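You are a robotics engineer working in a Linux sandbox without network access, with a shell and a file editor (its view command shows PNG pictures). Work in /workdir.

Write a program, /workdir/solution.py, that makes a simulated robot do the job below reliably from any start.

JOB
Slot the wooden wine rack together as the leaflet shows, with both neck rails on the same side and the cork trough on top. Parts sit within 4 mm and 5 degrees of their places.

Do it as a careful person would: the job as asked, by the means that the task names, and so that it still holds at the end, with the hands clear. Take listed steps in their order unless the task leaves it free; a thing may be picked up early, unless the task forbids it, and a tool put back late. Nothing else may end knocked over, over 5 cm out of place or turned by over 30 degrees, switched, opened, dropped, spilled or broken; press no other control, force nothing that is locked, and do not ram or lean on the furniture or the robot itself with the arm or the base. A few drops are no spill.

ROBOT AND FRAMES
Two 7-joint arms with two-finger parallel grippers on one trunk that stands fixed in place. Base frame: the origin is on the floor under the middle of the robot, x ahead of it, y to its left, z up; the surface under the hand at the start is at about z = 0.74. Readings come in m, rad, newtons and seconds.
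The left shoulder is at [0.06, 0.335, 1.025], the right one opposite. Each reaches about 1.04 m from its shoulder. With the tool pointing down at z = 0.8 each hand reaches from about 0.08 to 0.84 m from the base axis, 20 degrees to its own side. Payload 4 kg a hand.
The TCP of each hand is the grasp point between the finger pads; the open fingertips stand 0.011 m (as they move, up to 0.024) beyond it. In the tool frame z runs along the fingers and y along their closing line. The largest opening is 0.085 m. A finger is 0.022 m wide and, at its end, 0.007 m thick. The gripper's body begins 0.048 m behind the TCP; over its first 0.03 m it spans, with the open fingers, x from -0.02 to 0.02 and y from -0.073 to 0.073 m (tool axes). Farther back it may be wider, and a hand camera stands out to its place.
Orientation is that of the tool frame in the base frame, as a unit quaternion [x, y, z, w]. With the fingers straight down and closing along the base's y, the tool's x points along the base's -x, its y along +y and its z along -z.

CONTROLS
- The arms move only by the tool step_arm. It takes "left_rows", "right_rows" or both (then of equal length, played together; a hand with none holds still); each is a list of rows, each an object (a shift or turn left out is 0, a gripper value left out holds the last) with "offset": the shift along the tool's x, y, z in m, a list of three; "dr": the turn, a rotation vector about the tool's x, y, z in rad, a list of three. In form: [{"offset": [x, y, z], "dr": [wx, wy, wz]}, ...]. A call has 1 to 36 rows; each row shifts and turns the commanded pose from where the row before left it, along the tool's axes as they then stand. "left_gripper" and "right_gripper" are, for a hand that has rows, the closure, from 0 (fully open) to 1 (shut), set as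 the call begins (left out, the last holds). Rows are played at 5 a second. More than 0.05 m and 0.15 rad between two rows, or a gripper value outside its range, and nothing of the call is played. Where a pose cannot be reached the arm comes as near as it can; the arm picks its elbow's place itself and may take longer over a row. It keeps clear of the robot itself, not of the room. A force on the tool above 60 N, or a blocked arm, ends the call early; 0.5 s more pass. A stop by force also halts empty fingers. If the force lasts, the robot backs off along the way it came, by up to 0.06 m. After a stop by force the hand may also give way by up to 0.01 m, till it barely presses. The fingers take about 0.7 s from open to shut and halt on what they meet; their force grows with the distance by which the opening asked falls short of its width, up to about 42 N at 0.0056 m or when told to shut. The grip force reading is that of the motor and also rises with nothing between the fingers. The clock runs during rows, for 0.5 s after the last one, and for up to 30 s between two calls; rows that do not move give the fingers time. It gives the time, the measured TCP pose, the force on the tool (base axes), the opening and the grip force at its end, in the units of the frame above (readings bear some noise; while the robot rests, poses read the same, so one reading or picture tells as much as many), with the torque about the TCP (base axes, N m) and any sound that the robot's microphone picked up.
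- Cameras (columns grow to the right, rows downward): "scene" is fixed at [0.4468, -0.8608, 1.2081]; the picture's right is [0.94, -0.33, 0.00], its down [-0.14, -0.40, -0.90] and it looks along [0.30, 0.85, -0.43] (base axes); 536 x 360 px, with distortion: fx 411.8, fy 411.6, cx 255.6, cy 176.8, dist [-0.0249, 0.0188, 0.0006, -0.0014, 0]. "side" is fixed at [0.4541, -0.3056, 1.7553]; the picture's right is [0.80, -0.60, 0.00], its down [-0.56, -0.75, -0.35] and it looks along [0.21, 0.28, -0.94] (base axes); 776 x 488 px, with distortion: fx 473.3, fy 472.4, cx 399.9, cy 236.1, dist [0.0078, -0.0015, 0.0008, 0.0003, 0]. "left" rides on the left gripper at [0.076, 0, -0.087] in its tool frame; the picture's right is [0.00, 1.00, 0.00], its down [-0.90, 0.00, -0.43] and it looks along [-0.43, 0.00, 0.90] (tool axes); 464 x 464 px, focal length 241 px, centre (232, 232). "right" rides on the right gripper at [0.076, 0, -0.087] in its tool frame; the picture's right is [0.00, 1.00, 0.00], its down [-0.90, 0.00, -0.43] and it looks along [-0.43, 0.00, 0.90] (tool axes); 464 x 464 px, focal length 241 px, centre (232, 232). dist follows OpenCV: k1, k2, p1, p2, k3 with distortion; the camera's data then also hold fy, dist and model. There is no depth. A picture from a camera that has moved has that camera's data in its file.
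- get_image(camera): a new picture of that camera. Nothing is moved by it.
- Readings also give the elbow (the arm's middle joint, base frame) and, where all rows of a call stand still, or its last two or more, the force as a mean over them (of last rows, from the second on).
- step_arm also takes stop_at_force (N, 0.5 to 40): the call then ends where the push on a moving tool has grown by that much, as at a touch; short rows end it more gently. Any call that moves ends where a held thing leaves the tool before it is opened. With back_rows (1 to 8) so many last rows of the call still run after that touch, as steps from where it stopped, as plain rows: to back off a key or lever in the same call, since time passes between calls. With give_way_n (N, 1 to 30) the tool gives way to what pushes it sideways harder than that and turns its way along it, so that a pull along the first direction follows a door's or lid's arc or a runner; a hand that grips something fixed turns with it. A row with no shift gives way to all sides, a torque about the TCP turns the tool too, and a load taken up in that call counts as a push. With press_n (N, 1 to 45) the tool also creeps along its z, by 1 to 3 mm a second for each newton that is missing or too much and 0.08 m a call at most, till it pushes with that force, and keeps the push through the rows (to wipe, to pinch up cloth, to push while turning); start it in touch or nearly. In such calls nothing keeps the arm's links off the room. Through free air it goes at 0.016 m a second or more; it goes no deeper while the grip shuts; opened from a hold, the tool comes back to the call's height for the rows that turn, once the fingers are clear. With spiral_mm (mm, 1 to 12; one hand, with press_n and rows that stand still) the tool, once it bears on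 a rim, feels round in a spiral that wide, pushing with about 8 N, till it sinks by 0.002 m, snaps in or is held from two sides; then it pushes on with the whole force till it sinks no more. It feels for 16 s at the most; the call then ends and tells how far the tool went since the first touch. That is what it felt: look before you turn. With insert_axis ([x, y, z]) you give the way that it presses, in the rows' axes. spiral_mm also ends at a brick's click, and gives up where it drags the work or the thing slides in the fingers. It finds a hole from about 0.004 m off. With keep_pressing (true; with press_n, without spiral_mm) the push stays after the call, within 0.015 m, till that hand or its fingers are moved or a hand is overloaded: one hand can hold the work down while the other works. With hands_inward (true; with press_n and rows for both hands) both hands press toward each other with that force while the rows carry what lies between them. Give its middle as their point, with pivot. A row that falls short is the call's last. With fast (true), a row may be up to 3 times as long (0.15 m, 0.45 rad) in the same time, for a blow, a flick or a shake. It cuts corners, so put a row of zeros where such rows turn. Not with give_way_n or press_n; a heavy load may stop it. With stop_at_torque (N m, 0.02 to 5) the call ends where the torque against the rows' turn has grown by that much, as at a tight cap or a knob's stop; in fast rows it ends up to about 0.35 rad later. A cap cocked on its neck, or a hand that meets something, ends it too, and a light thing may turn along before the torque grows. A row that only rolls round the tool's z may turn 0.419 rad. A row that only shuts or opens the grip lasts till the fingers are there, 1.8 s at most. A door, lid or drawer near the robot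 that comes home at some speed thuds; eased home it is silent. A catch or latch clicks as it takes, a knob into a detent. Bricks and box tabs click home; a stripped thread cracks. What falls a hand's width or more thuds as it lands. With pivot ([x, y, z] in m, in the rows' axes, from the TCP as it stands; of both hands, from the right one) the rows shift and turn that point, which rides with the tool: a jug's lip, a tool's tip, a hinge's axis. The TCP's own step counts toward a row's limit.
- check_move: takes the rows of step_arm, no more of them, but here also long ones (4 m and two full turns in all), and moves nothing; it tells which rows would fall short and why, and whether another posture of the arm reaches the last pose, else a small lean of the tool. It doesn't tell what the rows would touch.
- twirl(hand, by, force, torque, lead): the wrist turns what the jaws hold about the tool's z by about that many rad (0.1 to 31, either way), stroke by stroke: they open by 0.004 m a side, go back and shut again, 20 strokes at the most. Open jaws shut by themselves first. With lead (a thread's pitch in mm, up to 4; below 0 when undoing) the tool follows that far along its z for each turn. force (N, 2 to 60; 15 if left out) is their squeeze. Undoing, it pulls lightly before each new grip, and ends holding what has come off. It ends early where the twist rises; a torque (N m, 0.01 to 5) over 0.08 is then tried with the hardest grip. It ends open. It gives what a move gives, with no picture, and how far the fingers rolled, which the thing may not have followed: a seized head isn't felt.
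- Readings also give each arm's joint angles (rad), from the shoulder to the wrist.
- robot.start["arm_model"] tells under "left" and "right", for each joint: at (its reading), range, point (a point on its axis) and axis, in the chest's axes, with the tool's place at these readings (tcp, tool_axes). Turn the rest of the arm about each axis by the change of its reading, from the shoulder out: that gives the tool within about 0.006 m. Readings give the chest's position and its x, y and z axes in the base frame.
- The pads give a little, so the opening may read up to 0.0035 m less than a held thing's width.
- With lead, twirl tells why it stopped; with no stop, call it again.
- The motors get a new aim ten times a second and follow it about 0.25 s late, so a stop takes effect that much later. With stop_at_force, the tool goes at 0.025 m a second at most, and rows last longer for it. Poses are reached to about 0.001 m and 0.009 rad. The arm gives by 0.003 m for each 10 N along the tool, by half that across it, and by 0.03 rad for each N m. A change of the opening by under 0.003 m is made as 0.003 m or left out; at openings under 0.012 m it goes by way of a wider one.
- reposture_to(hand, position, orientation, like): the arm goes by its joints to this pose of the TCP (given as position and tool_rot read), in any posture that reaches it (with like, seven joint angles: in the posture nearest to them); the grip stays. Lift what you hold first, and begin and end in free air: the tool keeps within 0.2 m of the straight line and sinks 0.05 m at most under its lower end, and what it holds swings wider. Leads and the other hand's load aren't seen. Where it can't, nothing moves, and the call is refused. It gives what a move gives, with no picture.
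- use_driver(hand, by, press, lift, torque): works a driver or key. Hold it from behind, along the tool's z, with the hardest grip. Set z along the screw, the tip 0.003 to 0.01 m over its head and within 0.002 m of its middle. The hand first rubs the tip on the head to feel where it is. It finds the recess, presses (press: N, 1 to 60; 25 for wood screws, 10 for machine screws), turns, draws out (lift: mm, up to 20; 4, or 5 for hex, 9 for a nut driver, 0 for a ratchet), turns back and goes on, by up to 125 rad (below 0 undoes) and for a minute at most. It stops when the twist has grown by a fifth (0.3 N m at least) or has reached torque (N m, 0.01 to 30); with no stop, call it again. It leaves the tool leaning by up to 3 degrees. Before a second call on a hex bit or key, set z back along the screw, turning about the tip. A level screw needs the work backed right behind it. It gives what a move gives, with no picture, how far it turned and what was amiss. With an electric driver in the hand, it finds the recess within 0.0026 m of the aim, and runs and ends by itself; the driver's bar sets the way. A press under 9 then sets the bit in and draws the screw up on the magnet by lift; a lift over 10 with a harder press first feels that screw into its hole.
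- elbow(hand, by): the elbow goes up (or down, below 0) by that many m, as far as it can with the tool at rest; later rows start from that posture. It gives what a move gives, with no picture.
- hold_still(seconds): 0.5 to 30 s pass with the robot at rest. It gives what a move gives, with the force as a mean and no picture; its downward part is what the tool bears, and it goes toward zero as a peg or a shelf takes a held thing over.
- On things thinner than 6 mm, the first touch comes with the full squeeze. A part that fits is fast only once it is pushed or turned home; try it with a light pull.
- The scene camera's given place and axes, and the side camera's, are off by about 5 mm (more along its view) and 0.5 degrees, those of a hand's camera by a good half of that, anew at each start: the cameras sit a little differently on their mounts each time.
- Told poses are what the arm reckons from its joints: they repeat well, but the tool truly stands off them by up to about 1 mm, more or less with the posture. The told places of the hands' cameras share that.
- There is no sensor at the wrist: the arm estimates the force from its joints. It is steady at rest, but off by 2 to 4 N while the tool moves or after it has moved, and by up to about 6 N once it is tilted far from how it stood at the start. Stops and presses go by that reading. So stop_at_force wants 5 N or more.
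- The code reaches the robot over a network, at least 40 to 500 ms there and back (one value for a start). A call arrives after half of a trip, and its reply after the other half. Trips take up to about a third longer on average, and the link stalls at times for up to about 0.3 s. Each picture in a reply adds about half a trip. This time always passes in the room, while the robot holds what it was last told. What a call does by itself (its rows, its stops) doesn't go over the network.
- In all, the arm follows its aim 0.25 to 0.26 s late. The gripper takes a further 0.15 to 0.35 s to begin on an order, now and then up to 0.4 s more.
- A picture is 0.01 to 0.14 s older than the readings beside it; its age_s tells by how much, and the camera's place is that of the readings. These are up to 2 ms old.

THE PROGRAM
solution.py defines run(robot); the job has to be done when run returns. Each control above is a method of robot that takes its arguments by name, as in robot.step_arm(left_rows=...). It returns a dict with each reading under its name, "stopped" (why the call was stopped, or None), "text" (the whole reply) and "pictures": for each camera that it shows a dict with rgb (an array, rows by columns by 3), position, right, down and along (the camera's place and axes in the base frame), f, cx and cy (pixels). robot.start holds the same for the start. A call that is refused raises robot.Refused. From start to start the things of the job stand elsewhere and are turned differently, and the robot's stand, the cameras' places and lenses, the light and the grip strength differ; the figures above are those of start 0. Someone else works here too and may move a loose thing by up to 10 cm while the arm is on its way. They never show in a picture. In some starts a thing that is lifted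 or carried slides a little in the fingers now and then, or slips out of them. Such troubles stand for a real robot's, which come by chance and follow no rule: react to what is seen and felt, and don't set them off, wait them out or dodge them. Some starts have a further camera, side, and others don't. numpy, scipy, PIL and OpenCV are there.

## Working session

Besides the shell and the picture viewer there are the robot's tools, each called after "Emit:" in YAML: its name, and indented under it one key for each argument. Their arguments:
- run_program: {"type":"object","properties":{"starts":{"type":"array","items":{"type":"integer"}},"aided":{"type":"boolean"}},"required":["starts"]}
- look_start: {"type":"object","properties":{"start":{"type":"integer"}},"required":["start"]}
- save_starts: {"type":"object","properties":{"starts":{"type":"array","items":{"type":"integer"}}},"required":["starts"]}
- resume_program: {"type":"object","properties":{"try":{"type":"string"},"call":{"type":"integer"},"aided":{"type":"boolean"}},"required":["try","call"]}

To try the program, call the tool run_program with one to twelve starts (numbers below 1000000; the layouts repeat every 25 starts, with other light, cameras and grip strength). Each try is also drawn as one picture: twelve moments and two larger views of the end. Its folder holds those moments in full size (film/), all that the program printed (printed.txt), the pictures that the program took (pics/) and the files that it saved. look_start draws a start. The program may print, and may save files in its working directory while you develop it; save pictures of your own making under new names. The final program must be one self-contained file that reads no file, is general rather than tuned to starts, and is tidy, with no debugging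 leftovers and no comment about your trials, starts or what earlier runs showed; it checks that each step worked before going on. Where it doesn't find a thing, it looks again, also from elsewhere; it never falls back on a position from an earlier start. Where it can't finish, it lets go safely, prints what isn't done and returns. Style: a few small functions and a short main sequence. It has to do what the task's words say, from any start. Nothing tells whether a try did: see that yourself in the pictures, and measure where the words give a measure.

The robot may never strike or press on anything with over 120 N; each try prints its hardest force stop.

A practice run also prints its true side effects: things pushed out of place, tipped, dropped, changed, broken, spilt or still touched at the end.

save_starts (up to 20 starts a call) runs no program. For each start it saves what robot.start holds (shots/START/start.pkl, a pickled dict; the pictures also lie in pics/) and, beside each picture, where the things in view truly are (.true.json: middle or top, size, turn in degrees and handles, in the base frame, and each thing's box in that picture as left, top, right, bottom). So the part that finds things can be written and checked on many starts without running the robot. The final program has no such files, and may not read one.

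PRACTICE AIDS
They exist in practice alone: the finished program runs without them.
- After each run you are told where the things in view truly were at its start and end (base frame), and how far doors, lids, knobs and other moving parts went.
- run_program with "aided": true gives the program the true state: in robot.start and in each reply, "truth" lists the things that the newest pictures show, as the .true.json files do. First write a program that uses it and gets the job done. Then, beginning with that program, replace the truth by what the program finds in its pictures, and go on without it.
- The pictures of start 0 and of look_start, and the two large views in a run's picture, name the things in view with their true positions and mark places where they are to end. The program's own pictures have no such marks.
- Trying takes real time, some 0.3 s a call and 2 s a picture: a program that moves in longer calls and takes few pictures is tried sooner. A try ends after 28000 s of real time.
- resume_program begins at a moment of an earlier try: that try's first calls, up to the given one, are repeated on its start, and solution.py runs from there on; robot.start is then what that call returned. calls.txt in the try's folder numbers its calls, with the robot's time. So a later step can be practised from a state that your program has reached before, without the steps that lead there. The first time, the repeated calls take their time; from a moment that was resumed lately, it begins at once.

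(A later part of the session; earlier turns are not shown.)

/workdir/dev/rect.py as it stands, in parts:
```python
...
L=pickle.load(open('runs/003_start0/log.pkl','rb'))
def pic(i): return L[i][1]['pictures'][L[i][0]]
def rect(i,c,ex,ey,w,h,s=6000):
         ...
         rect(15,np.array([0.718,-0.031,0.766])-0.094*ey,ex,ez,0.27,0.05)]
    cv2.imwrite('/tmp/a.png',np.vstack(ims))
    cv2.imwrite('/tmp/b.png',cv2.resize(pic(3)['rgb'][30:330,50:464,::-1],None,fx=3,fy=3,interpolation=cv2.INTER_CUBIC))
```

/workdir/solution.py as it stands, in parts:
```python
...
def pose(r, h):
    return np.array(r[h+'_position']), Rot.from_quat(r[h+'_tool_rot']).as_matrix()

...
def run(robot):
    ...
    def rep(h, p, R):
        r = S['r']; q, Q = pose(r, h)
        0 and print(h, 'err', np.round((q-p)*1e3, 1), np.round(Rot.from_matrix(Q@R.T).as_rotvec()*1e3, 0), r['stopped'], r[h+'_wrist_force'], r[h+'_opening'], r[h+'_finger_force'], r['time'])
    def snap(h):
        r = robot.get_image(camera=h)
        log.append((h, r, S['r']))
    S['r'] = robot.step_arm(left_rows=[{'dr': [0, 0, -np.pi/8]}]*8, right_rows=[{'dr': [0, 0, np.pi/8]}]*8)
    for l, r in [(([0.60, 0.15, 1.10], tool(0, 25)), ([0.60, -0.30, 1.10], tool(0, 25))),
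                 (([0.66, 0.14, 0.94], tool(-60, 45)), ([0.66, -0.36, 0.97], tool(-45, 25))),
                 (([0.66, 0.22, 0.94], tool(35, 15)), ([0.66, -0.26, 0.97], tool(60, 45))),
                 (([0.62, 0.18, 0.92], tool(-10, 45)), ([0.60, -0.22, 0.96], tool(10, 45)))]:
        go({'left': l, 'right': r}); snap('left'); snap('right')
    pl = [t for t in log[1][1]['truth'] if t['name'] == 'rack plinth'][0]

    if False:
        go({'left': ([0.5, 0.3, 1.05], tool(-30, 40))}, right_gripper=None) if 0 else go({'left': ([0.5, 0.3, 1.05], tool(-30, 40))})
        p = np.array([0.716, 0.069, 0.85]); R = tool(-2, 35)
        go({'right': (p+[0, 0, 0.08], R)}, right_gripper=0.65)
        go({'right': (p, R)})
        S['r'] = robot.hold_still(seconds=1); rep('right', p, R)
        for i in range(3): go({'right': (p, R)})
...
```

```bash
cd /workdir
mkdir -p dev/src; cat > dev/src/a_geometry.py <<'EOF'
"""Slots the wooden wine rack together.

The parts are found by fitting their edges to the hand cameras' pictures. The plinth is set
askew between the other parts, so that its rails point to the left arm and its sides to the
right one. Each part is then picked up, measured together with the rack from both hands,
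lowered into its notches and checked.
"""
import itertools

import cv2
import numpy as np
from scipy.spatial import cKDTree
from scipy.spatial.transform import Rotation

HANDS = ("left", "right")
OTHER = {"left": "right", "right": "left"}
UP = np.array([0.0, 0.0, 1.0])
TABLE_Z, BOARD_Z = 0.740, 0.749
FULL_OPENING = 0.0853
THICK, SLOT, SLOT_DEPTH, CHAMFER = 0.012, 0.0132, 0.012, 0.002
RAIL_AT, SIDE_AT, TROUGH_DEPTH = 0.085, 0.100, 0.008


# ------------------------------------------------------------------ frames

def frame(position=(0, 0, 0), turn=(0, 0, 0)):
    pose = np.eye(4)
    pose[:3, :3] = Rotation.from_rotvec(turn).as_matrix()
    pose[:3, 3] = position
    return pose


def inverse(pose):
    result = np.eye(4)
    result[:3, :3] = pose[:3, :3].T
    result[:3, 3] = -pose[:3, :3].T @ pose[:3, 3]
    return result


def carry(pose, points):
    return np.asarray(points) @ pose[:3, :3].T + pose[:3, 3]


def step_between(a, b):
    """Shift and turn from pose a to pose b, in a's axes."""
    step = inverse(a) @ b
    return np.r_[step[:3, 3], Rotation.from_matrix(step[:3, :3]).as_rotvec()]


def gap(a, b):
    step = step_between(a, b)
    return np.linalg.norm(step[:3]), np.linalg.norm(step[3:])


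def between(a, b, share):
    step = step_between(a, b) * share
    return a @ frame(step[:3], step[3:])


def shifted(pose, shift):
    return frame(shift) @ pose


def raised(pose, height):
    return shifted(pose, height * UP)


def heading(pose):
    return np.arctan2(pose[1, 0], pose[0, 0])


def level(position, yaw):
    return frame(position, yaw * UP)


def tool_pose(position, yaw, tilt):
    """Fingers down, then tilted forward along yaw (degrees), with the camera on the upper side."""
    return level(position, np.radians(yaw)) @ frame(turn=(0, -np.radians(tilt), 0)) @ frame(turn=(np.pi, 0, 0))


HALF_TURN = level((0, 0, 0), np.pi)


# ------------------------------------------------------------------ shapes

class Solid:
    """A union of prisms: outlines in the x-z plane, each drawn out from y0 to y1."""

    def __init__(self, prisms):
        self.prisms = [(np.array(outline, float), y0, y1) for outline, y0, y1 in prisms]
        corners = np.array([(x, y, z) for outline, *ys in self.prisms for x, z in outline for y in ys])
        self.low, self.high = corners.min(0), corners.max(0)

    def blocks(self, points, eye):
        """Which of the lines from the points to the eye pass through the solid."""
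        rays = eye - points
        rays[np.abs(rays) < 1e-9] = 1e-9
        hidden = np.zeros(len(points), bool)
        for outline, y0, y1 in self.prisms:
            low, high = np.insert(outline.min(0), 1, y0), np.insert(outline.max(0), 1, y1)
            ends = np.sort([(low - points) / rays, (high - points) / rays], axis=0)
            enter, leave = np.maximum(ends[0].max(1) - 1e-6, 0), np.minimum(ends[1].min(1) + 1e-6, 1)
            near = np.flatnonzero((enter < leave) & ~hidden)
            if len(near):
                run = crossings(outline, points[near][:, ::2], rays[near][:, ::2])
                ahead = run > enter[near, None]
                hidden[near] = (ahead.sum(1) % 2 == 1) | (ahead & (run < leave[near, None])).any(1)
        return hidden

    def holds(self, points):
        inside = np.zeros(len(points), bool)
        for outline, y0, y1 in self.prisms:
            near = np.flatnonzero((points[:, 1] > y0) & (points[:, 1] < y1))
            run = crossings(outline, points[near][:, ::2], np.tile([0.37, 0.93], (len(near), 1)))
            inside[near] |= (run > 0).sum(1) % 2 == 1
        return inside

    def edge_points(self, spacing):
        """Points along the prisms' edges, with the edges' directions."""
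        points, tangents = [], []
        for outline, y0, y1 in self.prisms:
            for before, a, b in zip(np.roll(outline, 1, 0), outline, np.roll(outline, -1, 0)):
                lines = [((a[0], y, a[1]), (b[0], y, b[1])) for y in (y0, y1)]
                if (a - before) @ (b - a) < 0.85 * np.linalg.norm(a - before) * np.linalg.norm(b - a):
                    lines.append(((a[0], y0, a[1]), (a[0], y1, a[1])))
                for start, end in np.array(lines):
                    length = np.linalg.norm(end - start)
                    count = max(1, round(length / spacing))
                    points.append(start + np.outer((np.arange(count) + 0.5) / count, end - start))
                    tangents.append(np.tile((end - start) / length, (count, 1)))
        return np.vstack(points), np.vstack(tangents)


def crossings(outline, starts, rays):
    """How far along each ray it crosses each side of the outline (-1 where it doesn't)."""
    offset = outline[None] - starts[:, None]
    beside = offset[..., 0] * rays[:, None, 1] - offset[..., 1] * rays[:, None, 0]
    ahead = (offset * rays[:, None]).sum(2) / (rays ** 2).sum(1)[:, None]
    beside_next, ahead_next = np.roll(beside, -1, 1), np.roll(ahead, -1, 1)
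    crossed = (beside > 0) != (beside_next > 0)
    share = beside / np.where(crossed, beside - beside_next, 1)
    return np.where(crossed, ahead + share * (ahead_next - ahead), -1)


class Shape(Solid):
    """A kind of part, with the edges that a camera can see on it."""

    def __init__(self, prisms):
        super().__init__(prisms)
        points, tangents = self.edge_points(0.003)
        across = np.cross(tangents, (0.3, 0.5, 0.8))
        across /= np.linalg.norm(across, axis=1)[:, None]
        angles = np.linspace(0, 2 * np.pi, 24, endpoint=False)
        ring = np.cos(angles)[:, None, None] * across + np.sin(angles)[:, None, None] * np.cross(tangents, across)
        filled = self.holds((points + 0.0004 * ring).reshape(-1, 3)).reshape(24, -1)
        outward = -(ring * filled[..., None]).sum(0)
        real = (np.abs(filled.mean(0) - 0.5) > 0.1) & (filled.mean(0) < 0.9)
        self.points, self.tangents = points[real], tangents[real]
        self.outward = outward[real] / np.linalg.norm(outward[real], axis=1)[:, None]


def notch(x, width=SLOT, depth=SLOT_DEPTH):
    half = [(width / 2 + CHAMFER, 0), (width / 2, CHAMFER), (width / 2, depth)]
    return [(x - a, d) for a, d in half] + [(x + a, d) for a, d in half[::-1]]


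def scallop(x, width, depth):
    radius = (width ** 2 / 4 + depth ** 2) / (2 * depth)
    angles = np.linspace(-1, 1, 11) * np.arcsin(width / 2 / radius)
    return [(x + radius * np.sin(a), radius * np.cos(a) - radius + depth) for a in angles]


def plank(length, height, top=(), bottom=(), middle=0.0):
    """An outline with cuts, given as (x, depth) from left to right, in its top and bottom."""
    ends = [(-length / 2, 0)], [(length / 2, 0)]
    return ([(x, middle + height / 2 - d) for x, d in [*ends[0], *top, *ends[1]]]
            + [(x, middle - height / 2 + d) for x, d in [*ends[0], *bottom, *ends[1]][::-1]])


def slotted(length, height, slots_at, cuts):
    left, right = notch(-slots_at), notch(slots_at)
    return Shape([(plank(length, height, left + cuts + right, left + right), -THICK / 2, THICK / 2)])


BAR = plank(0.210, 0.034, notch(-RAIL_AT) + notch(RAIL_AT))
TRAY = plank(0.236, 0.024, [(-0.114, 0), (-0.114, 0.020), (0.114, 0.020), (0.114, 0)])
SHAPES = {
    "plinth": Shape([(BAR, -0.106, -0.094), (BAR, 0.094, 0.106),
                     (plank(0.140, 0.009, middle=-0.0125), -0.094, 0.094)]),
    "neck rail": slotted(0.240, 0.060, SIDE_AT, scallop(-0.046, 0.032, 0.013) + scallop(0.046, 0.032, 0.013)),
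    "belly rail": slotted(0.240, 0.060, SIDE_AT, scallop(-0.046, 0.072, 0.024) + scallop(0.046, 0.072, 0.024)),
    "side": slotted(0.210, 0.112, RAIL_AT, notch(0, 0.0512, TROUGH_DEPTH)),
    "trough": Shape([(plank(0.236, 0.024), -0.025, -0.021), (plank(0.236, 0.024), 0.021, 0.025),
                     (TRAY, -0.021, 0.021)]),
}
HAND_AXES = level((0, 0, 0), np.pi / 2)


def hand_solid(opening, margin=0.0):
    """The gripper and the wrist, in HAND_AXES of the tool frame (x along the closing line)."""
    pad, m = opening / 2, margin
    joint = pad + 0.0075
    knuckle = -0.0775 + np.sqrt(0.0575 ** 2 - (joint - 0.0132) ** 2)
    tip, crank = knuckle + 0.0445, -0.063 - 0.28 * opening
    finger = [(pad - m, knuckle), (pad - m, tip + m), (pad + 0.007 + m, tip + m),
              (pad + 0.013 + m, knuckle + 0.012 + m), (pad + 0.013 + m, knuckle)]
    linkage = [(pad - m, knuckle + 0.006 + m), (joint + 0.024 + m, knuckle + m),
               (0.066 + m, crank + m), (0.066 + m, crank - 0.012), (0.03, -0.095), (0.007 - m, -0.078)]
    prisms = [([(side * x, z) for x, z in outline], -width - m, width + m)
              for outline, width in ((finger, 0.011), (linkage, 0.0195)) for side in (-1, 1)]
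    prisms.append((plank(0.070 + 2 * m, 0.090, middle=-0.113 + m), -0.030 - m, 0.030 + m))
    prisms.append((plank(0.090, 0.220, middle=-0.245), -0.045, 0.045))
    return Solid(prisms)


class Part:
    def __init__(self, kind, pose):
        self.kind, self.shape, self.pose = kind, SHAPES[kind], pose
EOF
cat > dev/src/b_vision.py <<'EOF'


# ------------------------------------------------------------------ fitting edges in pictures

class Unknown:
    """A pose that a fit may change, with how far it is likely to be off (m and rad, in its axes)."""

    def __init__(self, pose, spread):
        self.pose, self.prior, self.spread = pose, pose, np.array(spread, float)


def spread(shift, turn):
    return [shift] * 3 + [turn] * 3


class View:
    """A hand camera's picture, with the camera's pose and the hands that may be in the way."""

    def __init__(self, picture, mount, hands):
        self.told = frame(picture["position"])
        self.told[:3, :3] = Rotation.from_matrix(
            np.column_stack([picture[axis] for axis in ("right", "down", "along")])).as_matrix()
        self.image = np.log(picture["rgb"].astype(np.float32) + 40)
        self.focal, self.centre = picture["f"], np.array([picture["cx"], picture["cy"]]) - 0.5
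        self.mount, self.hands = mount, hands
        self.wobble = Unknown(np.eye(4), spread(0.0006, 0.0015))

    @property
    def pose(self):
        return self.told @ self.mount.pose @ self.wobble.pose

    def project(self, points):
        local = carry(inverse(self.pose), points)
        return self.centre + self.focal * local[..., :2] / np.maximum(local[..., 2:], 0.01)

    def sees(self, points, parts=()):
        pixels = self.project(points)
        seen = ((pixels > 4) & (pixels < np.array(self.image.shape[1::-1]) - 5)).all(1)
        for solid, pose in self.hands + [(part.shape, part.pose) for part in parts]:
            index, to_local = np.flatnonzero(seen), inverse(pose)
            seen[index] = ~solid.blocks(carry(to_local, points[index]), carry(to_local, self.pose[:3, 3]))
        return seen

    def edges_of(self, part, parts):
        """The part's visible edge points (in its own frame), their pixels and their normals."""
        shape = part.shape
        seen = self.sees(carry(part.pose, shape.points + 0.0003 * shape.outward), parts)
        points, tangents = shape.points[seen], shape.tangents[seen]
        pixels = self.project(carry(part.pose, points))
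        along = self.project(carry(part.pose, points + 0.003 * tangents)) - pixels
        length = np.linalg.norm(along, axis=1) + 1e-9
        normals = along[:, ::-1] * (-1, 1) / length[:, None]
        keep = length > 0.7
        return points[keep], pixels[keep], normals[keep]

    def steps_near(self, pixels, normals, reach):
        """The three strongest colour steps along each normal: their offsets and strengths."""
        offsets = np.arange(-reach - 1.5, reach + 1.6, 0.5)
        line = pixels[:, None] + offsets[None, :, None] * normals[:, None]
        colours = sum(cv2.remap(self.image, (line + side * normals[:, None, ::-1] * (-1, 1)).astype(np.float32),
                                None, cv2.INTER_LINEAR, borderMode=cv2.BORDER_REPLICATE) for side in (-1.2, 0, 1.2))
        slope = np.linalg.norm(colours[:, 3:] + colours[:, 2:-1] - colours[:, 1:-2] - colours[:, :-3], axis=2) / 6
        before, here, after = slope[:, :-2], slope[:, 1:-1], slope[:, 2:]
        peaks = np.where((here > before) & (here >= after), here, 0)
        places = offsets[2:-3] + 0.25 + 0.25 * (before - after) / np.minimum(before - 2 * here + after, -1e-6)
        best = np.argsort(-peaks, axis=1)[:, :3]
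        return np.take_along_axis(places, best, 1), np.take_along_axis(peaks, best, 1)


def crowded(pixels, normals):
    """Edge points that have a second edge running so close by that the two blur into one."""
    a, b = cKDTree(pixels).query_pairs(4.0, output_type="ndarray").T
    apart = np.abs(((pixels[a] - pixels[b]) * normals[a]).sum(1))
    close = (apart > 0.6) & (apart < 2.2) & (np.abs((normals[a] * normals[b]).sum(1)) > 0.93)
    return np.isin(np.arange(len(pixels)), np.r_[a[close], b[close]])


def match_edges(view, part, parts, reach):
    points, pixels, normals = view.edges_of(part, parts)
    if len(points) < 5:
        return None
    offsets, strengths = view.steps_near(pixels, normals, reach)
    trust = np.clip((strengths - 0.02) / 0.10, 0, 1) * (strengths / (strengths[:, :1] + 1e-6)) ** 0.5
    trust *= np.where(crowded(pixels, normals), 0.15, 1)[:, None]
    return points, normals, (pixels * normals).sum(1)[:, None] + offsets, trust


def edge_equations(view, part, body, match, scale):
    """Weighted residuals and their slopes by the body's pose and by the camera's."""
    points, normals, found, trust = match
    to_camera = inverse(view.pose)
    local = carry(to_camera @ part.pose, points)
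    ray = local[:, :2] / local[:, 2:]
    misses = found - ((view.centre + view.focal * ray) * normals).sum(1)[:, None]
    weights = trust / (1 + (misses / scale) ** 2) ** 2
    chosen = np.arange(len(points)), weights.argmax(1)
    slope = view.focal / local[:, 2:] * np.c_[normals, -(ray * normals).sum(1)]
    in_body = slope @ (to_camera @ body.pose)[:3, :3]
    by_body = np.c_[in_body, np.cross(carry(inverse(body.pose) @ part.pose, points), in_body)]
    return misses[chosen], weights[chosen], by_body, -np.c_[slope, np.cross(local, slope)]


def fit(views, groups, others=(), reaches=(6, 4, 2.5), calibrate=False):
    """Moves each group of parts, as one body, till its edges lie on those of the pictures.

    groups holds pairs of a list of parts and the spread of its pose. others only hide things."""
    bodies = [Unknown(parts[0].pose, group_spread) for parts, group_spread in groups]
    members = [(part, body, inverse(body.pose) @ part.pose) for (parts, _), body in zip(groups, bodies) for part in parts]
    everything = list({*others, *(part for part, _, _ in members)})
    unknowns = bodies + [view.wobble for view in views] + (list({view.mount for view in views}) if calibrate else [])
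    columns = {unknown: 6 * i + np.arange(6) for i, unknown in enumerate(unknowns)}
    for reach in reaches:
        matches = [(view, part, body, match_edges(view, part, everything, reach)) for view in views for part, body, _ in members]
        for scale in reach * np.array([0.7, 0.5, 0.4, 0.3]):
            stiffness = np.concatenate([unknown.spread for unknown in unknowns]) ** -2.0
            normal = np.diag(stiffness)
            pull = -stiffness * np.concatenate([step_between(u.prior, u.pose) for u in unknowns])
            for view, part, body, match in matches:
                if match:
                    misses, weights, by_body, by_camera = edge_equations(view, part, body, match, scale)
                    moved = [u for u in (body, view.wobble, view.mount) if u in columns]
                    slopes = np.hstack([by_body, by_camera, by_camera][:len(moved)])
                    index = np.concatenate([columns[u] for u in moved])
                    normal[np.ix_(index, index)] += slopes.T @ (weights[:, None] * slopes)
                    pull[index] += slopes.T @ (weights * misses)
            for unknown, step in zip(unknowns, np.linalg.solve(normal, pull).reshape(-1, 6)):
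                unknown.pose = unknown.pose @ frame(step[:3], step[3:])
            for part, body, place in members:
                part.pose = body.pose @ place


def agreement(views, part, others=()):
    """The share of the part's visible edges that the pictures show, and how many points that rests on."""
    hits = []
    for view in views:
        _, pixels, normals = view.edges_of(part, list({part, *others}))
        if len(pixels):
            offsets, strengths = view.steps_near(pixels, normals, 2.5)
            hits += list(((np.abs(offsets) < 1.0) & (strengths > np.maximum(0.05, 0.4 * strengths[:, :1]))).any(1))
    return (np.mean(hits) if hits else 0.0), len(hits)
EOF
cat > dev/lib.py <<'EOF'
import glob, pickle, json, time, os, sys
for _f in sorted(glob.glob('/workdir/dev/src/[a-y]_*.py')):
    exec(compile(open(_f).read(), _f, 'exec'))
np.set_printoptions(precision=2, suppress=True, linewidth=170)
def tool_of(r, h):
    T = frame(r[h+'_position']); T[:3, :3] = Rotation.from_quat(r[h+'_tool_rot']).as_matrix(); return T
def load_views(path):
    L = pickle.load(open(path, 'rb'))
    mounts = {h: Unknown(np.eye(4), spread(0.003, 0.006)) for h in HANDS}
    views = []
    for h, r, s in L:
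        hands = [(hand_solid(s[k+'_opening'], 0.003), tool_of(s, k) @ HAND_AXES) for k in HANDS]
        v = View(r['pictures'][h], mounts[h], hands); v.rgb = r['pictures'][h]['rgb']; v.hand = h; views.append(v)
    return views, mounts
def true_parts(start):
    th = {}
    for f in glob.glob(f'/workdir/shots/{start%25}/pics/*.true.json'):
        for t in json.load(open(f))['things']: th[(t['name'], tuple(t['centre']))] = t
    out = []
    for t in sorted(th.values(), key=lambda t: t['centre'][1]):
        k = {'rack plinth': 'plinth', 'rack side': 'side', 'cork trough': 'trough'}.get(t['name'], t['name'])
        if k in SHAPES: out.append(Part(k, level(t['centre'], np.radians(t['yaw']+(90 if k == 'plinth' else 0)))))
    return out
def draw(v, parts, s=2, hide=None):
    rgb = np.clip(np.exp(v.image)-40, 0, 255)
    im = cv2.resize((255*(rgb[:, :, ::-1]/255)**0.8).astype('u1'), None, fx=s, fy=s, interpolation=cv2.INTER_CUBIC)
    for p in parts:
        _, px, n = v.edges_of(p, list({*parts, *(hide or [])}))
        if not len(px): continue
        o, st = v.steps_near(px, n, 2.5); ok = ((np.abs(o) < 1) & (st > np.maximum(.05, .4*st[:, :1]))).any(1)
        for q, k in zip(px, ok):
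            cv2.circle(im, tuple(np.round(((q+0.5)*s-0.5)*16).astype(int).tolist()), 14, (0, 255, 0) if k else (0, 0, 255), -1, cv2.LINE_AA, 4)
    return im
def sheet(ims, cols, path='/tmp/a.png'):
    ims = list(ims)
    while len(ims) % cols: ims.append(ims[0]*0)
    cv2.imwrite(path, np.vstack([np.hstack(ims[i:i+cols]) for i in range(0, len(ims), cols)]))
def pstr(T):
    e = Rotation.from_matrix(T[:3, :3]).as_euler('ZYX', degrees=True)
    return '[%.1f %.1f %.1f | yaw %.2f pitch %.2f roll %.2f]' % (*(T[:3, 3]*1e3), *e)
EOF
cat > dev/t1.py <<'EOF'
from lib import *
views, mounts = load_views('/workdir/runs/003_start0/log.pkl')
views = [v for i, v in enumerate(views) if i not in (2, 3, 4)]
parts = true_parts(0); ref = [p.pose for p in parts]
t = time.time()
fit(views, [([p], [.002, .002, .0005, .003, .003, .02]) for p in parts], reaches=(8, 6, 4, 3, 2.5, 2.5), calibrate=True)
print(time.time()-t)
for p, r in zip(parts, ref): print(p.kind, pstr(p.pose), step_between(r, p.pose)*1e3, agreement(views, p, parts))
for h in HANDS: print(h, step_between(np.eye(4), mounts[h].pose)*1e3)
for v in views: print(v.hand, step_between(np.eye(4), v.wobble.pose)*1e3)
sheet([draw(views[i], parts) for i in (4, 7, 9, 12)], 2)
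EOF
cd dev; python3 t1.py
```

```text
4.354912519454956
trough [677.7 -401.3 760.6 | yaw -1.62 pitch 0.06 roll 0.12] [-1.33 -0.31 -0.39  2.13  1.13  6.63] (np.float64(0.7204828366654092), 2651)
side [679.3 -344.2 805.0 | yaw -1.62 pitch 0.03 roll -0.04] [-0.74 -0.21  0.03 -0.68  0.6   6.67] (np.float64(0.8858052775250227), 2198)
side [680.7 -296.0 805.0 | yaw -1.68 pitch 0.04 roll 0.18] [-0.35  0.01  0.01  3.15  0.73  5.65] (np.float64(0.8907741251325557), 1886)
side [681.9 -248.1 805.0 | yaw -1.65 pitch 0.08 roll -0.08] [-1.05 -0.15  0.05 -1.45  1.38  6.03] (np.float64(0.8858595194085028), 2164)
side [683.4 -200.3 805.0 | yaw -1.61 pitch 0.07 roll -0.24] [-0.64 -0.3   0.02 -4.12  1.24  6.86] (np.float64(0.8233823069709284), 3199)
plinth [718.3 -30.7 765.6 | yaw -1.56 pitch 0.05 roll -0.06] [ 0.26  0.32 -0.36 -1.07  0.91  7.61] (np.float64(0.9503277494537509), 6865)
neck rail [692.9 145.4 779.2 | yaw -1.60 pitch 0.10 roll 0.13] [-0.13  0.39  0.18  2.19  1.7   7.03] (np.float64(0.8841435711040436), 2201)
neck rail [694.5 205.4 779.2 | yaw -1.56 pitch 0.08 roll 0.11] [0.49 0.42 0.2  1.83 1.47 7.6 ] (np.float64(0.8641909814323607), 1885)
belly rail [696.1 265.5 779.2 | yaw -1.52 pitch 0.02 roll -0.21] [ 0.08  0.5   0.21 -3.74  0.31  8.41] (np.float64(0.853966649823143), 1979)
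belly rail [697.7 325.6 779.2 | yaw -1.57 pitch -0.04 roll 0.02] [-0.37  0.61  0.17  0.41 -0.76  7.42] (np.float64(0.8700221238938053), 1808)
left [ 1.8   2.26  0.36 -2.37  0.8  -2.7 ]
right [ 0.48 -0.74  2.84 -0.85  2.73 -2.04]
left [ 0.37  0.04 -0.04  0.17  0.27  0.2 ]
right [ 0.01  0.15 -0.02  0.67  0.22  0.5 ]
right [-0.27 -0.15  0.18  0.41  0.36 -1.17]
right [ 0.16 -0.06  0.17  0.96 -0.4   0.12]
right [-0.06 -0.41  0.3  -0.69 -0.38 -1.  ]
right [ 0.12 -0.12 -0.27  0.01  0.03  0.98]
right [ 0.15 -0.12 -0.3  -1.58 -0.27 -0.32]
right [-0.11  0.34 -0.02 -0.17 -0.34  0.13]
right [0.03 0.35 0.07 0.34 0.94 0.63]
left [-0.09 -0.01  0.24  0.91 -0.17 -0.5 ]
left [-0.45  0.17  0.32  0.61 -0.35 -0.14]
left [-0.1   0.11 -0.34  0.05  0.22  0.35]
left [-0.11 -0.04  0.27 -0.85 -0.23  0.47]
left [ 0.22 -0.08 -0.24 -0.62  0.13 -0.2 ]
left [ 0.24 -0.1  -0.18 -0.42  0.18 -0.34]
```

View /tmp/a.png

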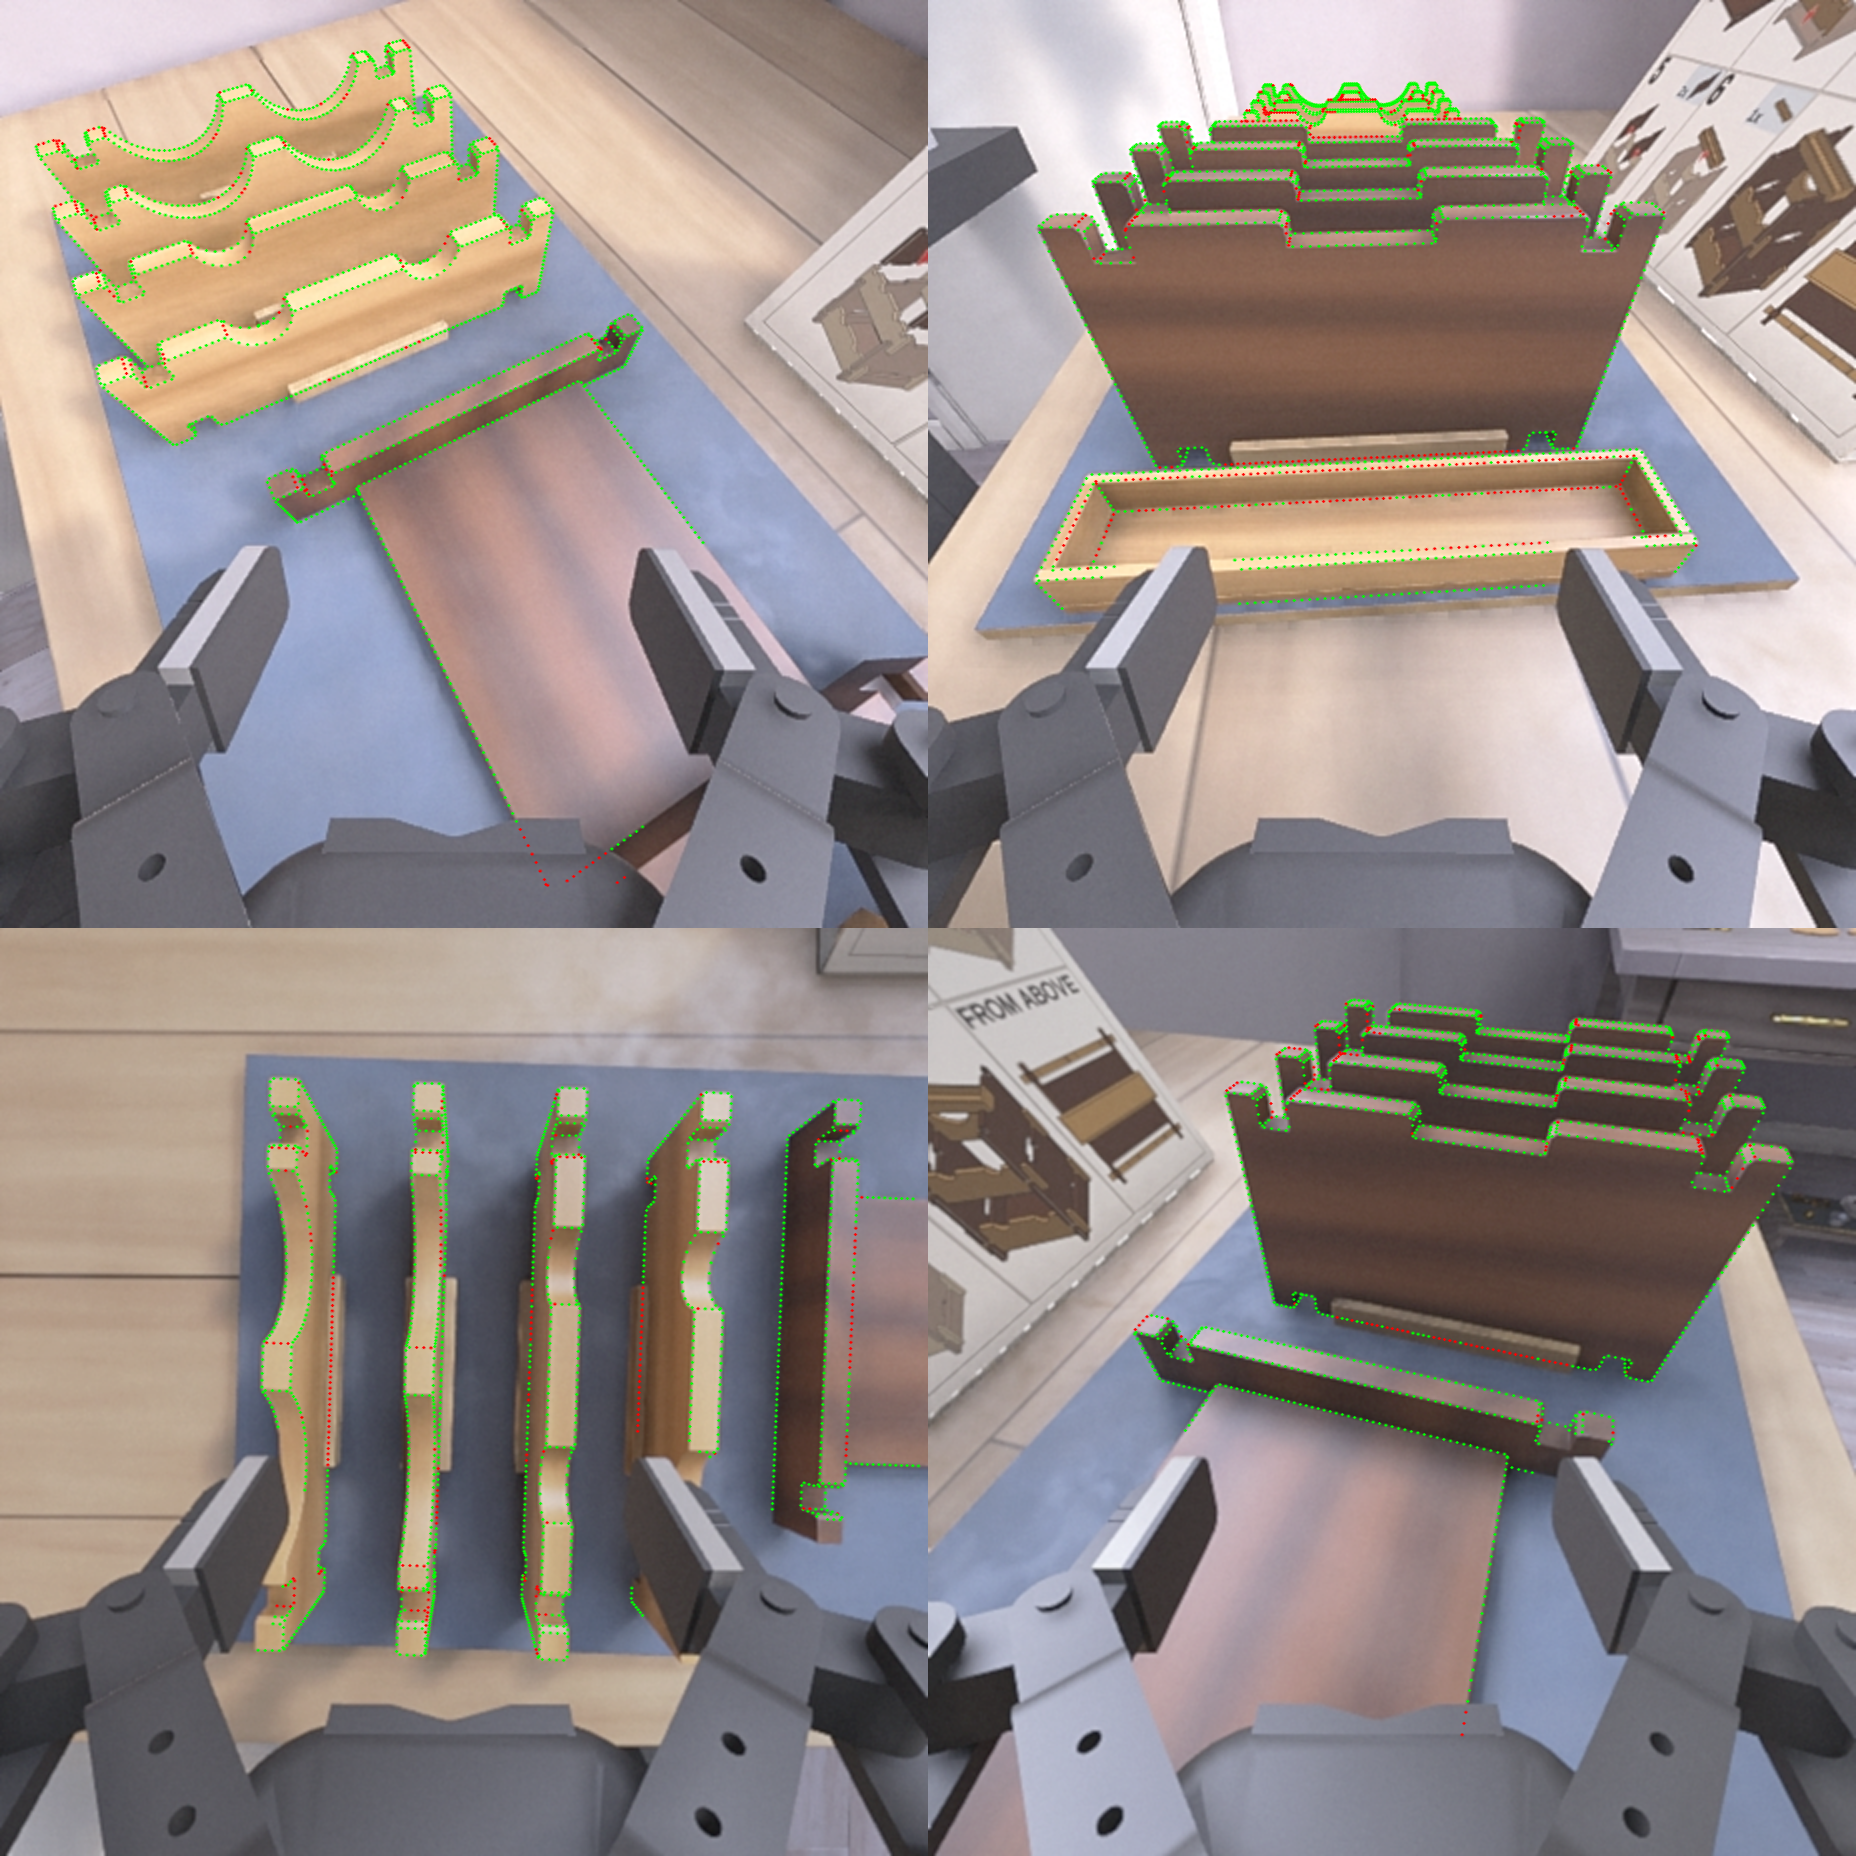

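```bash
cd /workdir/dev; cat > t2.py <<'EOF'
from lib import *
import lib
views, mounts = load_views('/workdir/runs/003_start0/log.pkl')
views = [v for i, v in enumerate(views) if i not in (2, 3, 4)]
v2, m2 = load_views('/workdir/runs/004_start0/log.pkl')
for v in v2[:9]: v.mount = mounts[v.hand]; views.append(v)
parts = true_parts(0)
P = dict(slot=13.2, depth=12, ch=2, rail_at=85, side_at=100, tw=51.2, td=8, fw=140, ft=9, fb=0, wall=4, ewall=4, tfloor=4, sx=46, nw=32, nd=13, bw=72, bd=24, th=12)
def build(P):
    p = {k: v/1000 for k, v in P.items()}; lib.CHAMFER = p['ch']
    n = lambda x: notch(x, p['slot'], p['depth']); t = p['th']/2
    sl = lambda L, H, a, c: Shape([(plank(L, H, n(-a)+c+n(a), n(-a)+n(a)), -t, t)])
    bar = plank(.21, .034, n(-p['rail_at'])+n(p['rail_at'])); e = .118-p['ewall']; w = .025-p['wall']; s = p['side_at']
    tray = plank(.236, .024, [(-e, 0), (-e, .024-p['tfloor']), (e, .024-p['tfloor']), (e, 0)])
    S = {'plinth': Shape([(bar, -s-t, -s+t), (bar, s-t, s+t), (plank(p['fw'], p['ft']-p['fb'], middle=-.017+(p['ft']+p['fb'])/2), -s+t, s-t)]),
         'neck rail': sl(.24, .06, s, scallop(-p['sx'], p['nw'], p['nd'])+scallop(p['sx'], p['nw'], p['nd'])),
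         'belly rail': sl(.24, .06, s, scallop(-p['sx'], p['bw'], p['bd'])+scallop(p['sx'], p['bw'], p['bd'])),
         'side': sl(.21, .112, p['rail_at'], notch(0, p['tw'], p['td'])),
         'trough': Shape([(plank(.236, .024), -.025, -w), (plank(.236, .024), w, .025), (tray, -w, w)])}
    return S
from scipy.spatial import cKDTree
for it in range(4):
    S = build(P)
    for p in parts: p.shape = S[p.kind]
    fit(views, [([p], [.002, .002, .0003, .002, .002, .02]) for p in parts], reaches=(6, 4, 3, 2.5) if it == 0 else (2.5,), calibrate=True)
    D = {}
    for k in P:
        S2 = build({**P, k: P[k]+0.01}); D[k] = {}
        for kind in S:
            _, i = cKDTree(S2[kind].points).query(S[kind].points); d = (S2[kind].points[i]-S[kind].points)/0.01
            d[np.linalg.norm(d, axis=1) > 0.005] = 0; D[k][kind] = d
    A, b, W = [], [], []
    for v in views:
        for p in parts:
            m = match_edges(v, p, parts, 3)
            if not m: continue
            mis, w, jb, _ = edge_equations(v, p, p, m, 2.0 if it < 2 else 1.2)
            _, i = cKDTree(p.shape.points).query(m[0])
            A.append(np.stack([(jb[:, :3]*D[k][p.kind][i]).sum(1) for k in P], 1)); b.append(mis); W.append(w)
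    A, b, W = np.vstack(A), np.concatenate(b), np.concatenate(W)
    x = np.linalg.solve(A.T@(W[:, None]*A)+np.eye(len(P)), A.T@(W*b))
    P = {k: P[k]+d for k, d in zip(P, x)}
    print({k: round(float(v), 2) for k, v in P.items()})
for p in parts: print(p.kind, pstr(p.pose), agreement(views, p, parts))
EOF
python3 t2.py
```

```text
{'slot': 13.14, 'depth': 12.05, 'ch': 1.97, 'rail_at': 85.17, 'side_at': 100.05, 'tw': 51.31, 'td': 8.0, 'fw': 139.61, 'ft': 9.05, 'fb': 2.4, 'wall': 4.69, 'ewall': 4.66, 'tfloor': 6.41, 'sx': 46.05, 'nw': 32.39, 'nd': 12.97, 'bw': 72.31, 'bd': 23.84, 'th': 12.14}
{'slot': 13.12, 'depth': 12.06, 'ch': 1.96, 'rail_at': 85.25, 'side_at': 100.09, 'tw': 51.37, 'td': 8.0, 'fw': 139.56, 'ft': 9.06, 'fb': 4.57, 'wall': 4.83, 'ewall': 4.76, 'tfloor': 6.81, 'sx': 46.07, 'nw': 32.54, 'nd': 12.97, 'bw': 72.44, 'bd': 23.77, 'th': 12.17}
{'slot': 13.11, 'depth': 12.08, 'ch': 1.97, 'rail_at': 85.3, 'side_at': 100.12, 'tw': 51.41, 'td': 8.0, 'fw': 139.58, 'ft': 9.08, 'fb': 6.56, 'wall': 4.85, 'ewall': 4.77, 'tfloor': 6.89, 'sx': 46.08, 'nw': 32.59, 'nd': 12.98, 'bw': 72.58, 'bd': 23.72, 'th': 12.21}
{'slot': 13.11, 'depth': 12.09, 'ch': 1.97, 'rail_at': 85.33, 'side_at': 100.14, 'tw': 51.44, 'td': 8.0, 'fw': 139.61, 'ft': 9.08, 'fb': 7.74, 'wall': 4.86, 'ewall': 4.76, 'tfloor': 6.89, 'sx': 46.1, 'nw': 32.62, 'nd': 12.98, 'bw': 72.66, 'bd': 23.7, 'th': 12.23}
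trough [677.8 -401.8 760.6 | yaw -1.59 pitch 0.01 roll 0.04] (np.float64(0.8205655526992288), 3890)
side [679.3 -344.5 804.9 | yaw -1.59 pitch 0.02 roll 0.01] (np.float64(0.8860837438423645), 3248)
side [680.6 -296.4 804.9 | yaw -1.60 pitch 0.02 roll -0.03] (np.float64(0.8871173469387755), 3136)
side [681.9 -248.3 804.9 | yaw -1.59 pitch 0.07 roll -0.03] (np.float64(0.9109243697478991), 3570)
side [683.2 -200.3 804.9 | yaw -1.54 pitch 0.06 roll -0.15] (np.float64(0.8287970081030542), 4813)
plinth [718.1 -30.5 765.6 | yaw -1.53 pitch 0.03 roll -0.02] (np.float64(0.9473728813559322), 11800)
neck rail [692.6 145.7 779.3 | yaw -1.56 pitch 0.08 roll 0.12] (np.float64(0.8778664007976071), 4012)
neck rail [694.2 205.7 779.4 | yaw -1.55 pitch 0.06 roll 0.01] (np.float64(0.8901391767841279), 3377)
belly rail [695.8 265.9 779.3 | yaw -1.53 pitch -0.01 roll -0.13] (np.float64(0.8519074797236408), 3329)
belly rail [697.4 326.1 779.3 | yaw -1.59 pitch -0.07 roll 0.16] (np.float64(0.858961474036851), 2985)
```

```bash
cd /workdir/dev; python3 - <<'EOF'
s=open('src/a_geometry.py').read()
s=s.replace("[(-0.114, 0), (-0.114, 0.020), (0.114, 0.020), (0.114, 0)]","[(-0.113, 0), (-0.113, 0.017), (0.113, 0.017), (0.113, 0)]")
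s=s.replace("-0.025, -0.021)","-0.025, -0.020)").replace("0.021, 0.025)","0.020, 0.025)").replace("(TRAY, -0.021, 0.021)","(TRAY, -0.020, 0.020)")
s=s.replace("0.032, 0.013","0.0325, 0.013").replace("0.072, 0.024","0.0725, 0.024")
s=s.replace("""    prisms.append((plank(0.070 + 2 * m, 0.090, middle=-0.113 + m), -0.030 - m, 0.030 + m))
""","""    prisms.append((plank(0.060 + 2 * m, 0.030, middle=-0.063 + m), -0.020 - m, 0.020 + m))
    prisms.append((plank(0.075 + 2 * m, 0.080, middle=-0.115 + m), -0.0375 - m, 0.0375 + m))
""")
open('src/a_geometry.py','w').write(s)
EOF
cat > src/c_search.py <<'EOF'


# ------------------------------------------------------------------ searching for parts

def edge_field(view, blur):
    """Each pixel's edge direction as a complex number of twice its angle; 0 where there is none."""
    smooth = cv2.GaussianBlur(view.image, (0, 0), 0.7)
    slope = (cv2.Sobel(smooth, -1, 0, 1) - 1j * cv2.Sobel(smooth, -1, 1, 0)) / 8
    field = (slope ** 2).sum(2)
    field /= np.abs(field) + 0.04 ** 2
    rows, columns = field.shape
    grid = np.mgrid[2:rows:4, 2:columns:4].reshape(2, -1).T[:, ::-1]
    free = view.sees(carry(view.pose, 0.2 * np.c_[(grid - view.centre) / view.focal, np.ones(len(grid))]))
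    field *= cv2.resize(free.reshape(len(range(2, rows, 4)), -1).astype(np.float32), (columns, rows))
    field = cv2.GaussianBlur(np.dstack([field.real, field.imag]), (0, 0), blur)
    return np.pad(field[..., 0] + 1j * field[..., 1], 1)


def edge_scores(view, field, shape, attitude, positions):
    """How well the shape's edges follow the picture's, in one attitude at each of the positions."""
    pick = np.flatnonzero(shape.outward @ attitude[2, :3] > 0.3)
    pick = pick[np.linspace(0, len(pick) - 1, 70).astype(int)]
    to_camera = inverse(view.pose)
    turn = (to_camera @ attitude)[:3, :3]
    x, y, z = (carry(to_camera, positions).T[:, :, None] + (turn @ shape.points[pick].T)[:, None]).astype(np.float32)
    dx, dy, dz = (turn @ shape.tangents[pick].T).astype(np.float32)
    z = np.maximum(z, 0.01)
    x, y = x / z, y / z
    along = (dx - x * dz) + 1j * (dy - y * dz)
    columns = np.clip(view.focal * x + view.centre[0] + 1.5, 0, field.shape[1] - 1).astype(int)
    rows = np.clip(view.focal * y + view.centre[1] + 1.5, 0, field.shape[0] - 1).astype(int)
    return ((field[rows, columns] * np.conj(along * along)).real / (np.abs(along) ** 2 + 0.02)).mean(1)


def likely_poses(views, shape, attitudes, positions, count):
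    """The best few distinct poses among all attitudes at all positions."""
    fields = [edge_field(view, 1.3) for view in views]
    scores = np.array([sum(edge_scores(view, field, shape, attitude, positions + attitude[:3, 3])
                           for view, field in zip(views, fields)) for attitude in attitudes])
    poses = []
    for flat in np.argsort(-scores, axis=None)[:150 * count]:
        a, p = np.unravel_index(flat, scores.shape)
        pose = shifted(attitudes[a], positions[p])
        if len(poses) < count and not any(alike(pose, known, 0.011, 0.15) for known in poses):
            poses.append(pose)
    return poses


def alike(a, b, shift, turn):
    """Whether two poses of a part are about the same; every part looks the same turned end for end."""
    return np.linalg.norm(a[:3, 3] - b[:3, 3]) < shift and min(gap(a, b)[1], gap(a, b @ HALF_TURN)[1]) < turn


def overlap(part, other):
    return other.shape.holds(carry(inverse(other.pose) @ part.pose, part.shape.points - 0.003 * part.shape.outward)).sum() > 5


def floor_grid(low, high, spacing=0.006):
    x, y = np.mgrid[low[0]:high[0]:spacing, low[1]:high[1]:spacing]
    return np.c_[x.ravel(), y.ravel(), np.zeros(x.size)]


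def standing(kind):
    """A part's upright attitudes on the board."""
    return [level(UP * (BOARD_Z - SHAPES[kind].low[2]), yaw) for yaw in np.radians(np.arange(0, 180, 4))]


RESTING = [0.01, 0.01, 0.002, 0.01, 0.01, 0.05]
ANY_WAY = spread(0.01, 0.1)


def find_standing(views, kinds, count, known, low, high):
    """Up to count parts of these kinds that stand between two corners and aren't yet known."""
    candidates = []
    for pose in likely_poses(views, SHAPES[kinds[0]], standing(kinds[0]), floor_grid(low, high), 8 + 6 * count):
        for kind in kinds:
            part = Part(kind, pose)
            if not any(overlap(part, other) for other in known):
                fit(views, [([part], ANY_WAY if kind == "trough" else RESTING)], known, reaches=(6, 4, 3, 2.5))
                candidates.append(part)
    found = []
    while candidates and len(found) < count:
        best = max(candidates, key=lambda part: evidence(views, part, known + found))
        found.append(best)
        candidates = [part for part in candidates if not overlap(part, best) and not alike(part.pose, best.pose, 0.02, 0.3)]
    return found


def evidence(views, part, others):
    share, points = agreement(views, part, others)
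    return (share - 0.4) * np.sqrt(points)
EOF
cat > t3.py <<'EOF'
from lib import *
for path in sorted(glob.glob('/workdir/runs/005_start*/log.pkl')):
    st = int(path.split('start')[1].split('/')[0])
    if len(sys.argv) > 1 and str(st) not in sys.argv[1:]: continue
    views, mounts = load_views(path); truth = true_parts(st)
    t = time.time(); known = []; V = views[:2]
    for v in V: v.wobble.spread = np.array(spread(.003, .006))
    for kinds, n in ((['plinth'], 1), (['side'], 4), (['neck rail', 'belly rail'], 4), (['trough'], 1)):
        known += find_standing(V, kinds, n, known, (.55, -.62), (.9, .48))
    print(st, round(time.time()-t, 1), end=' ')
    for p in known:
        q = min([q for q in truth if q.kind == p.kind], key=lambda q: gap(q.pose, p.pose)[0])
        print('%s %.0f/%.2f' % (p.kind[:2], gap(q.pose, p.pose)[0]*1e3, agreement(V, p, known)[0]), end=' | ')
    print()
    if len(sys.argv) > 1: sheet([draw(v, known) for v in V], 2)
EOF
python3 t3.py
```

```text
11 8.3 pl 132/0.23 | si 473/0.38 | si 435/0.28 | si 384/0.27 | si 338/0.49 | ne 1/0.94 | ne 101/0.52 | be 17/0.50 | 
13 11.6 pl 9/0.32 | si 7/0.39 | si 352/0.42 | si 5/0.41 | si 19/0.79 | be 277/0.48 | be 253/0.38 | ne 441/0.57 | ne 2/0.54 | tr 7/0.63 | 
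14 11.2 pl 5/0.44 | si 196/0.14 | si 3/0.40 | si 338/0.27 | si 7/0.20 | be 562/0.70 | ne 388/0.44 | ne 311/0.25 | be 482/0.20 | tr 14/0.58 | 
17 12.3 pl 13/0.38 | si 3/0.27 | si 2/0.30 | si 338/0.61 | si 3/0.31 | be 499/0.22 | be 445/0.24 | be 557/0.30 | be 329/0.26 | tr 437/0.38 | 
23 7.6 pl 277/0.53 | 
31 12.4 pl 5/0.68 | si 6/0.91 | si 6/0.85 | si 344/0.40 | si 4/0.37 | ne 212/0.05 | be 56/0.66 | be 502/0.33 | ne 323/0.23 | tr 11/0.66 | 
33 13.6 pl 6/0.44 | si 7/0.26 | si 11/0.30 | si 6/0.75 | si 340/0.28 | be 497/0.30 | be 60/0.65 | ne 306/0.23 | ne 322/0.20 | tr 20/0.78 | 
44 11.2 pl 5/0.21 | si 5/0.68 | si 401/0.66 | si 11/0.47 | si 1/0.84 | be 328/0.50 | be 122/0.50 | ne 503/0.40 | 
49 12.5 pl 4/0.53 | si 4/0.85 | si 227/0.17 | si 50/0.52 | si 341/0.56 | ne 11/0.68 | ne 383/0.34 | ne 302/0.27 | ne 335/0.28 | 
7 11.3 pl 4/0.53 | si 460/0.66 | si 2/0.61 | si 513/0.43 | si 2/0.40 | ne 7/0.37 | ne 10/0.29 | ne 15/0.31 | be 110/0.25 | tr 503/0.38 | 
```

```bash
cd /workdir/dev; cat > t4.py <<'EOF'
from lib import *
for path in sorted(glob.glob('/workdir/runs/005_start*/log.pkl')):
    st = int(path.split('start')[1].split('/')[0])
    views, mounts = load_views(path); truth = true_parts(st); V = views[:2]
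    print(st, end=': ')
    for kind in ('plinth', 'side', 'neck rail', 'trough'):
        c = likely_poses(V, SHAPES[kind], standing(kind), floor_grid((.55, -.62), (.9, .48)), 40)
        print(kind, [next((i for i, p in enumerate(c) if alike(p, q.pose, .012, .3 if kind == 'trough' else .1)), None) for q in truth if q.kind[-4:] == kind[-4:]], len(c), end=' ')
    print()
    if st == 23:
        ims = []
        for v in V:
            f = edge_field(v, 1.3)[1:-1, 1:-1]
            ims += [v.rgb[:, :, ::-1], cv2.cvtColor(np.dstack([(np.angle(f)+np.pi)/2/np.pi*179, f.real*0+255, np.abs(f)*255]).astype('u1'), cv2.COLOR_HSV2BGR)]
        sheet(ims, 4)
EOF
python3 t4.py
```

```text
11: plinth [None] 40 side [None, None, None, None] 40 neck rail [0, 3, 14, None] 40 trough [None] 40 
13: plinth [1] 40 side [0, 1, 3, 10] 40 neck rail [3, 11, None, None] 40 trough [0] 40 
14: plinth [0] 40 side [2, 3, 0, 1] 40 neck rail [6, 8, 25, None] 40 trough [21] 40 
17: plinth [1] 40 side [2, 1, 3, 0] 40 neck rail [2, None, None, None] 40 trough [13] 40 
23: plinth [None] 40 side [None, None, None, None] 40 neck rail [1, 0, 7, 38] 40 trough [None] 40 
31: plinth [0] 40 side [2, 1, 3, 0] 40 neck rail [1, 14, None, None] 40 trough [0] 40 
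33: plinth [0] 40 side [1, 2, 7, 0] 40 neck rail [37, None, None, None] 40 trough [6] 40 
44: plinth [0] 40 side [1, 8, 4, 0] 40 neck rail [1, 6, None, None] 40 trough [None] 40 
49: plinth [0] 40 side [4, 1, 2, 0] 40 neck rail [0, 5, None, None] 40 trough [26] 40 
7: plinth [0] 40 side [0, 9, 4, 6] 40 neck rail [0, 1, None, 25] 40 trough [11] 40 
```

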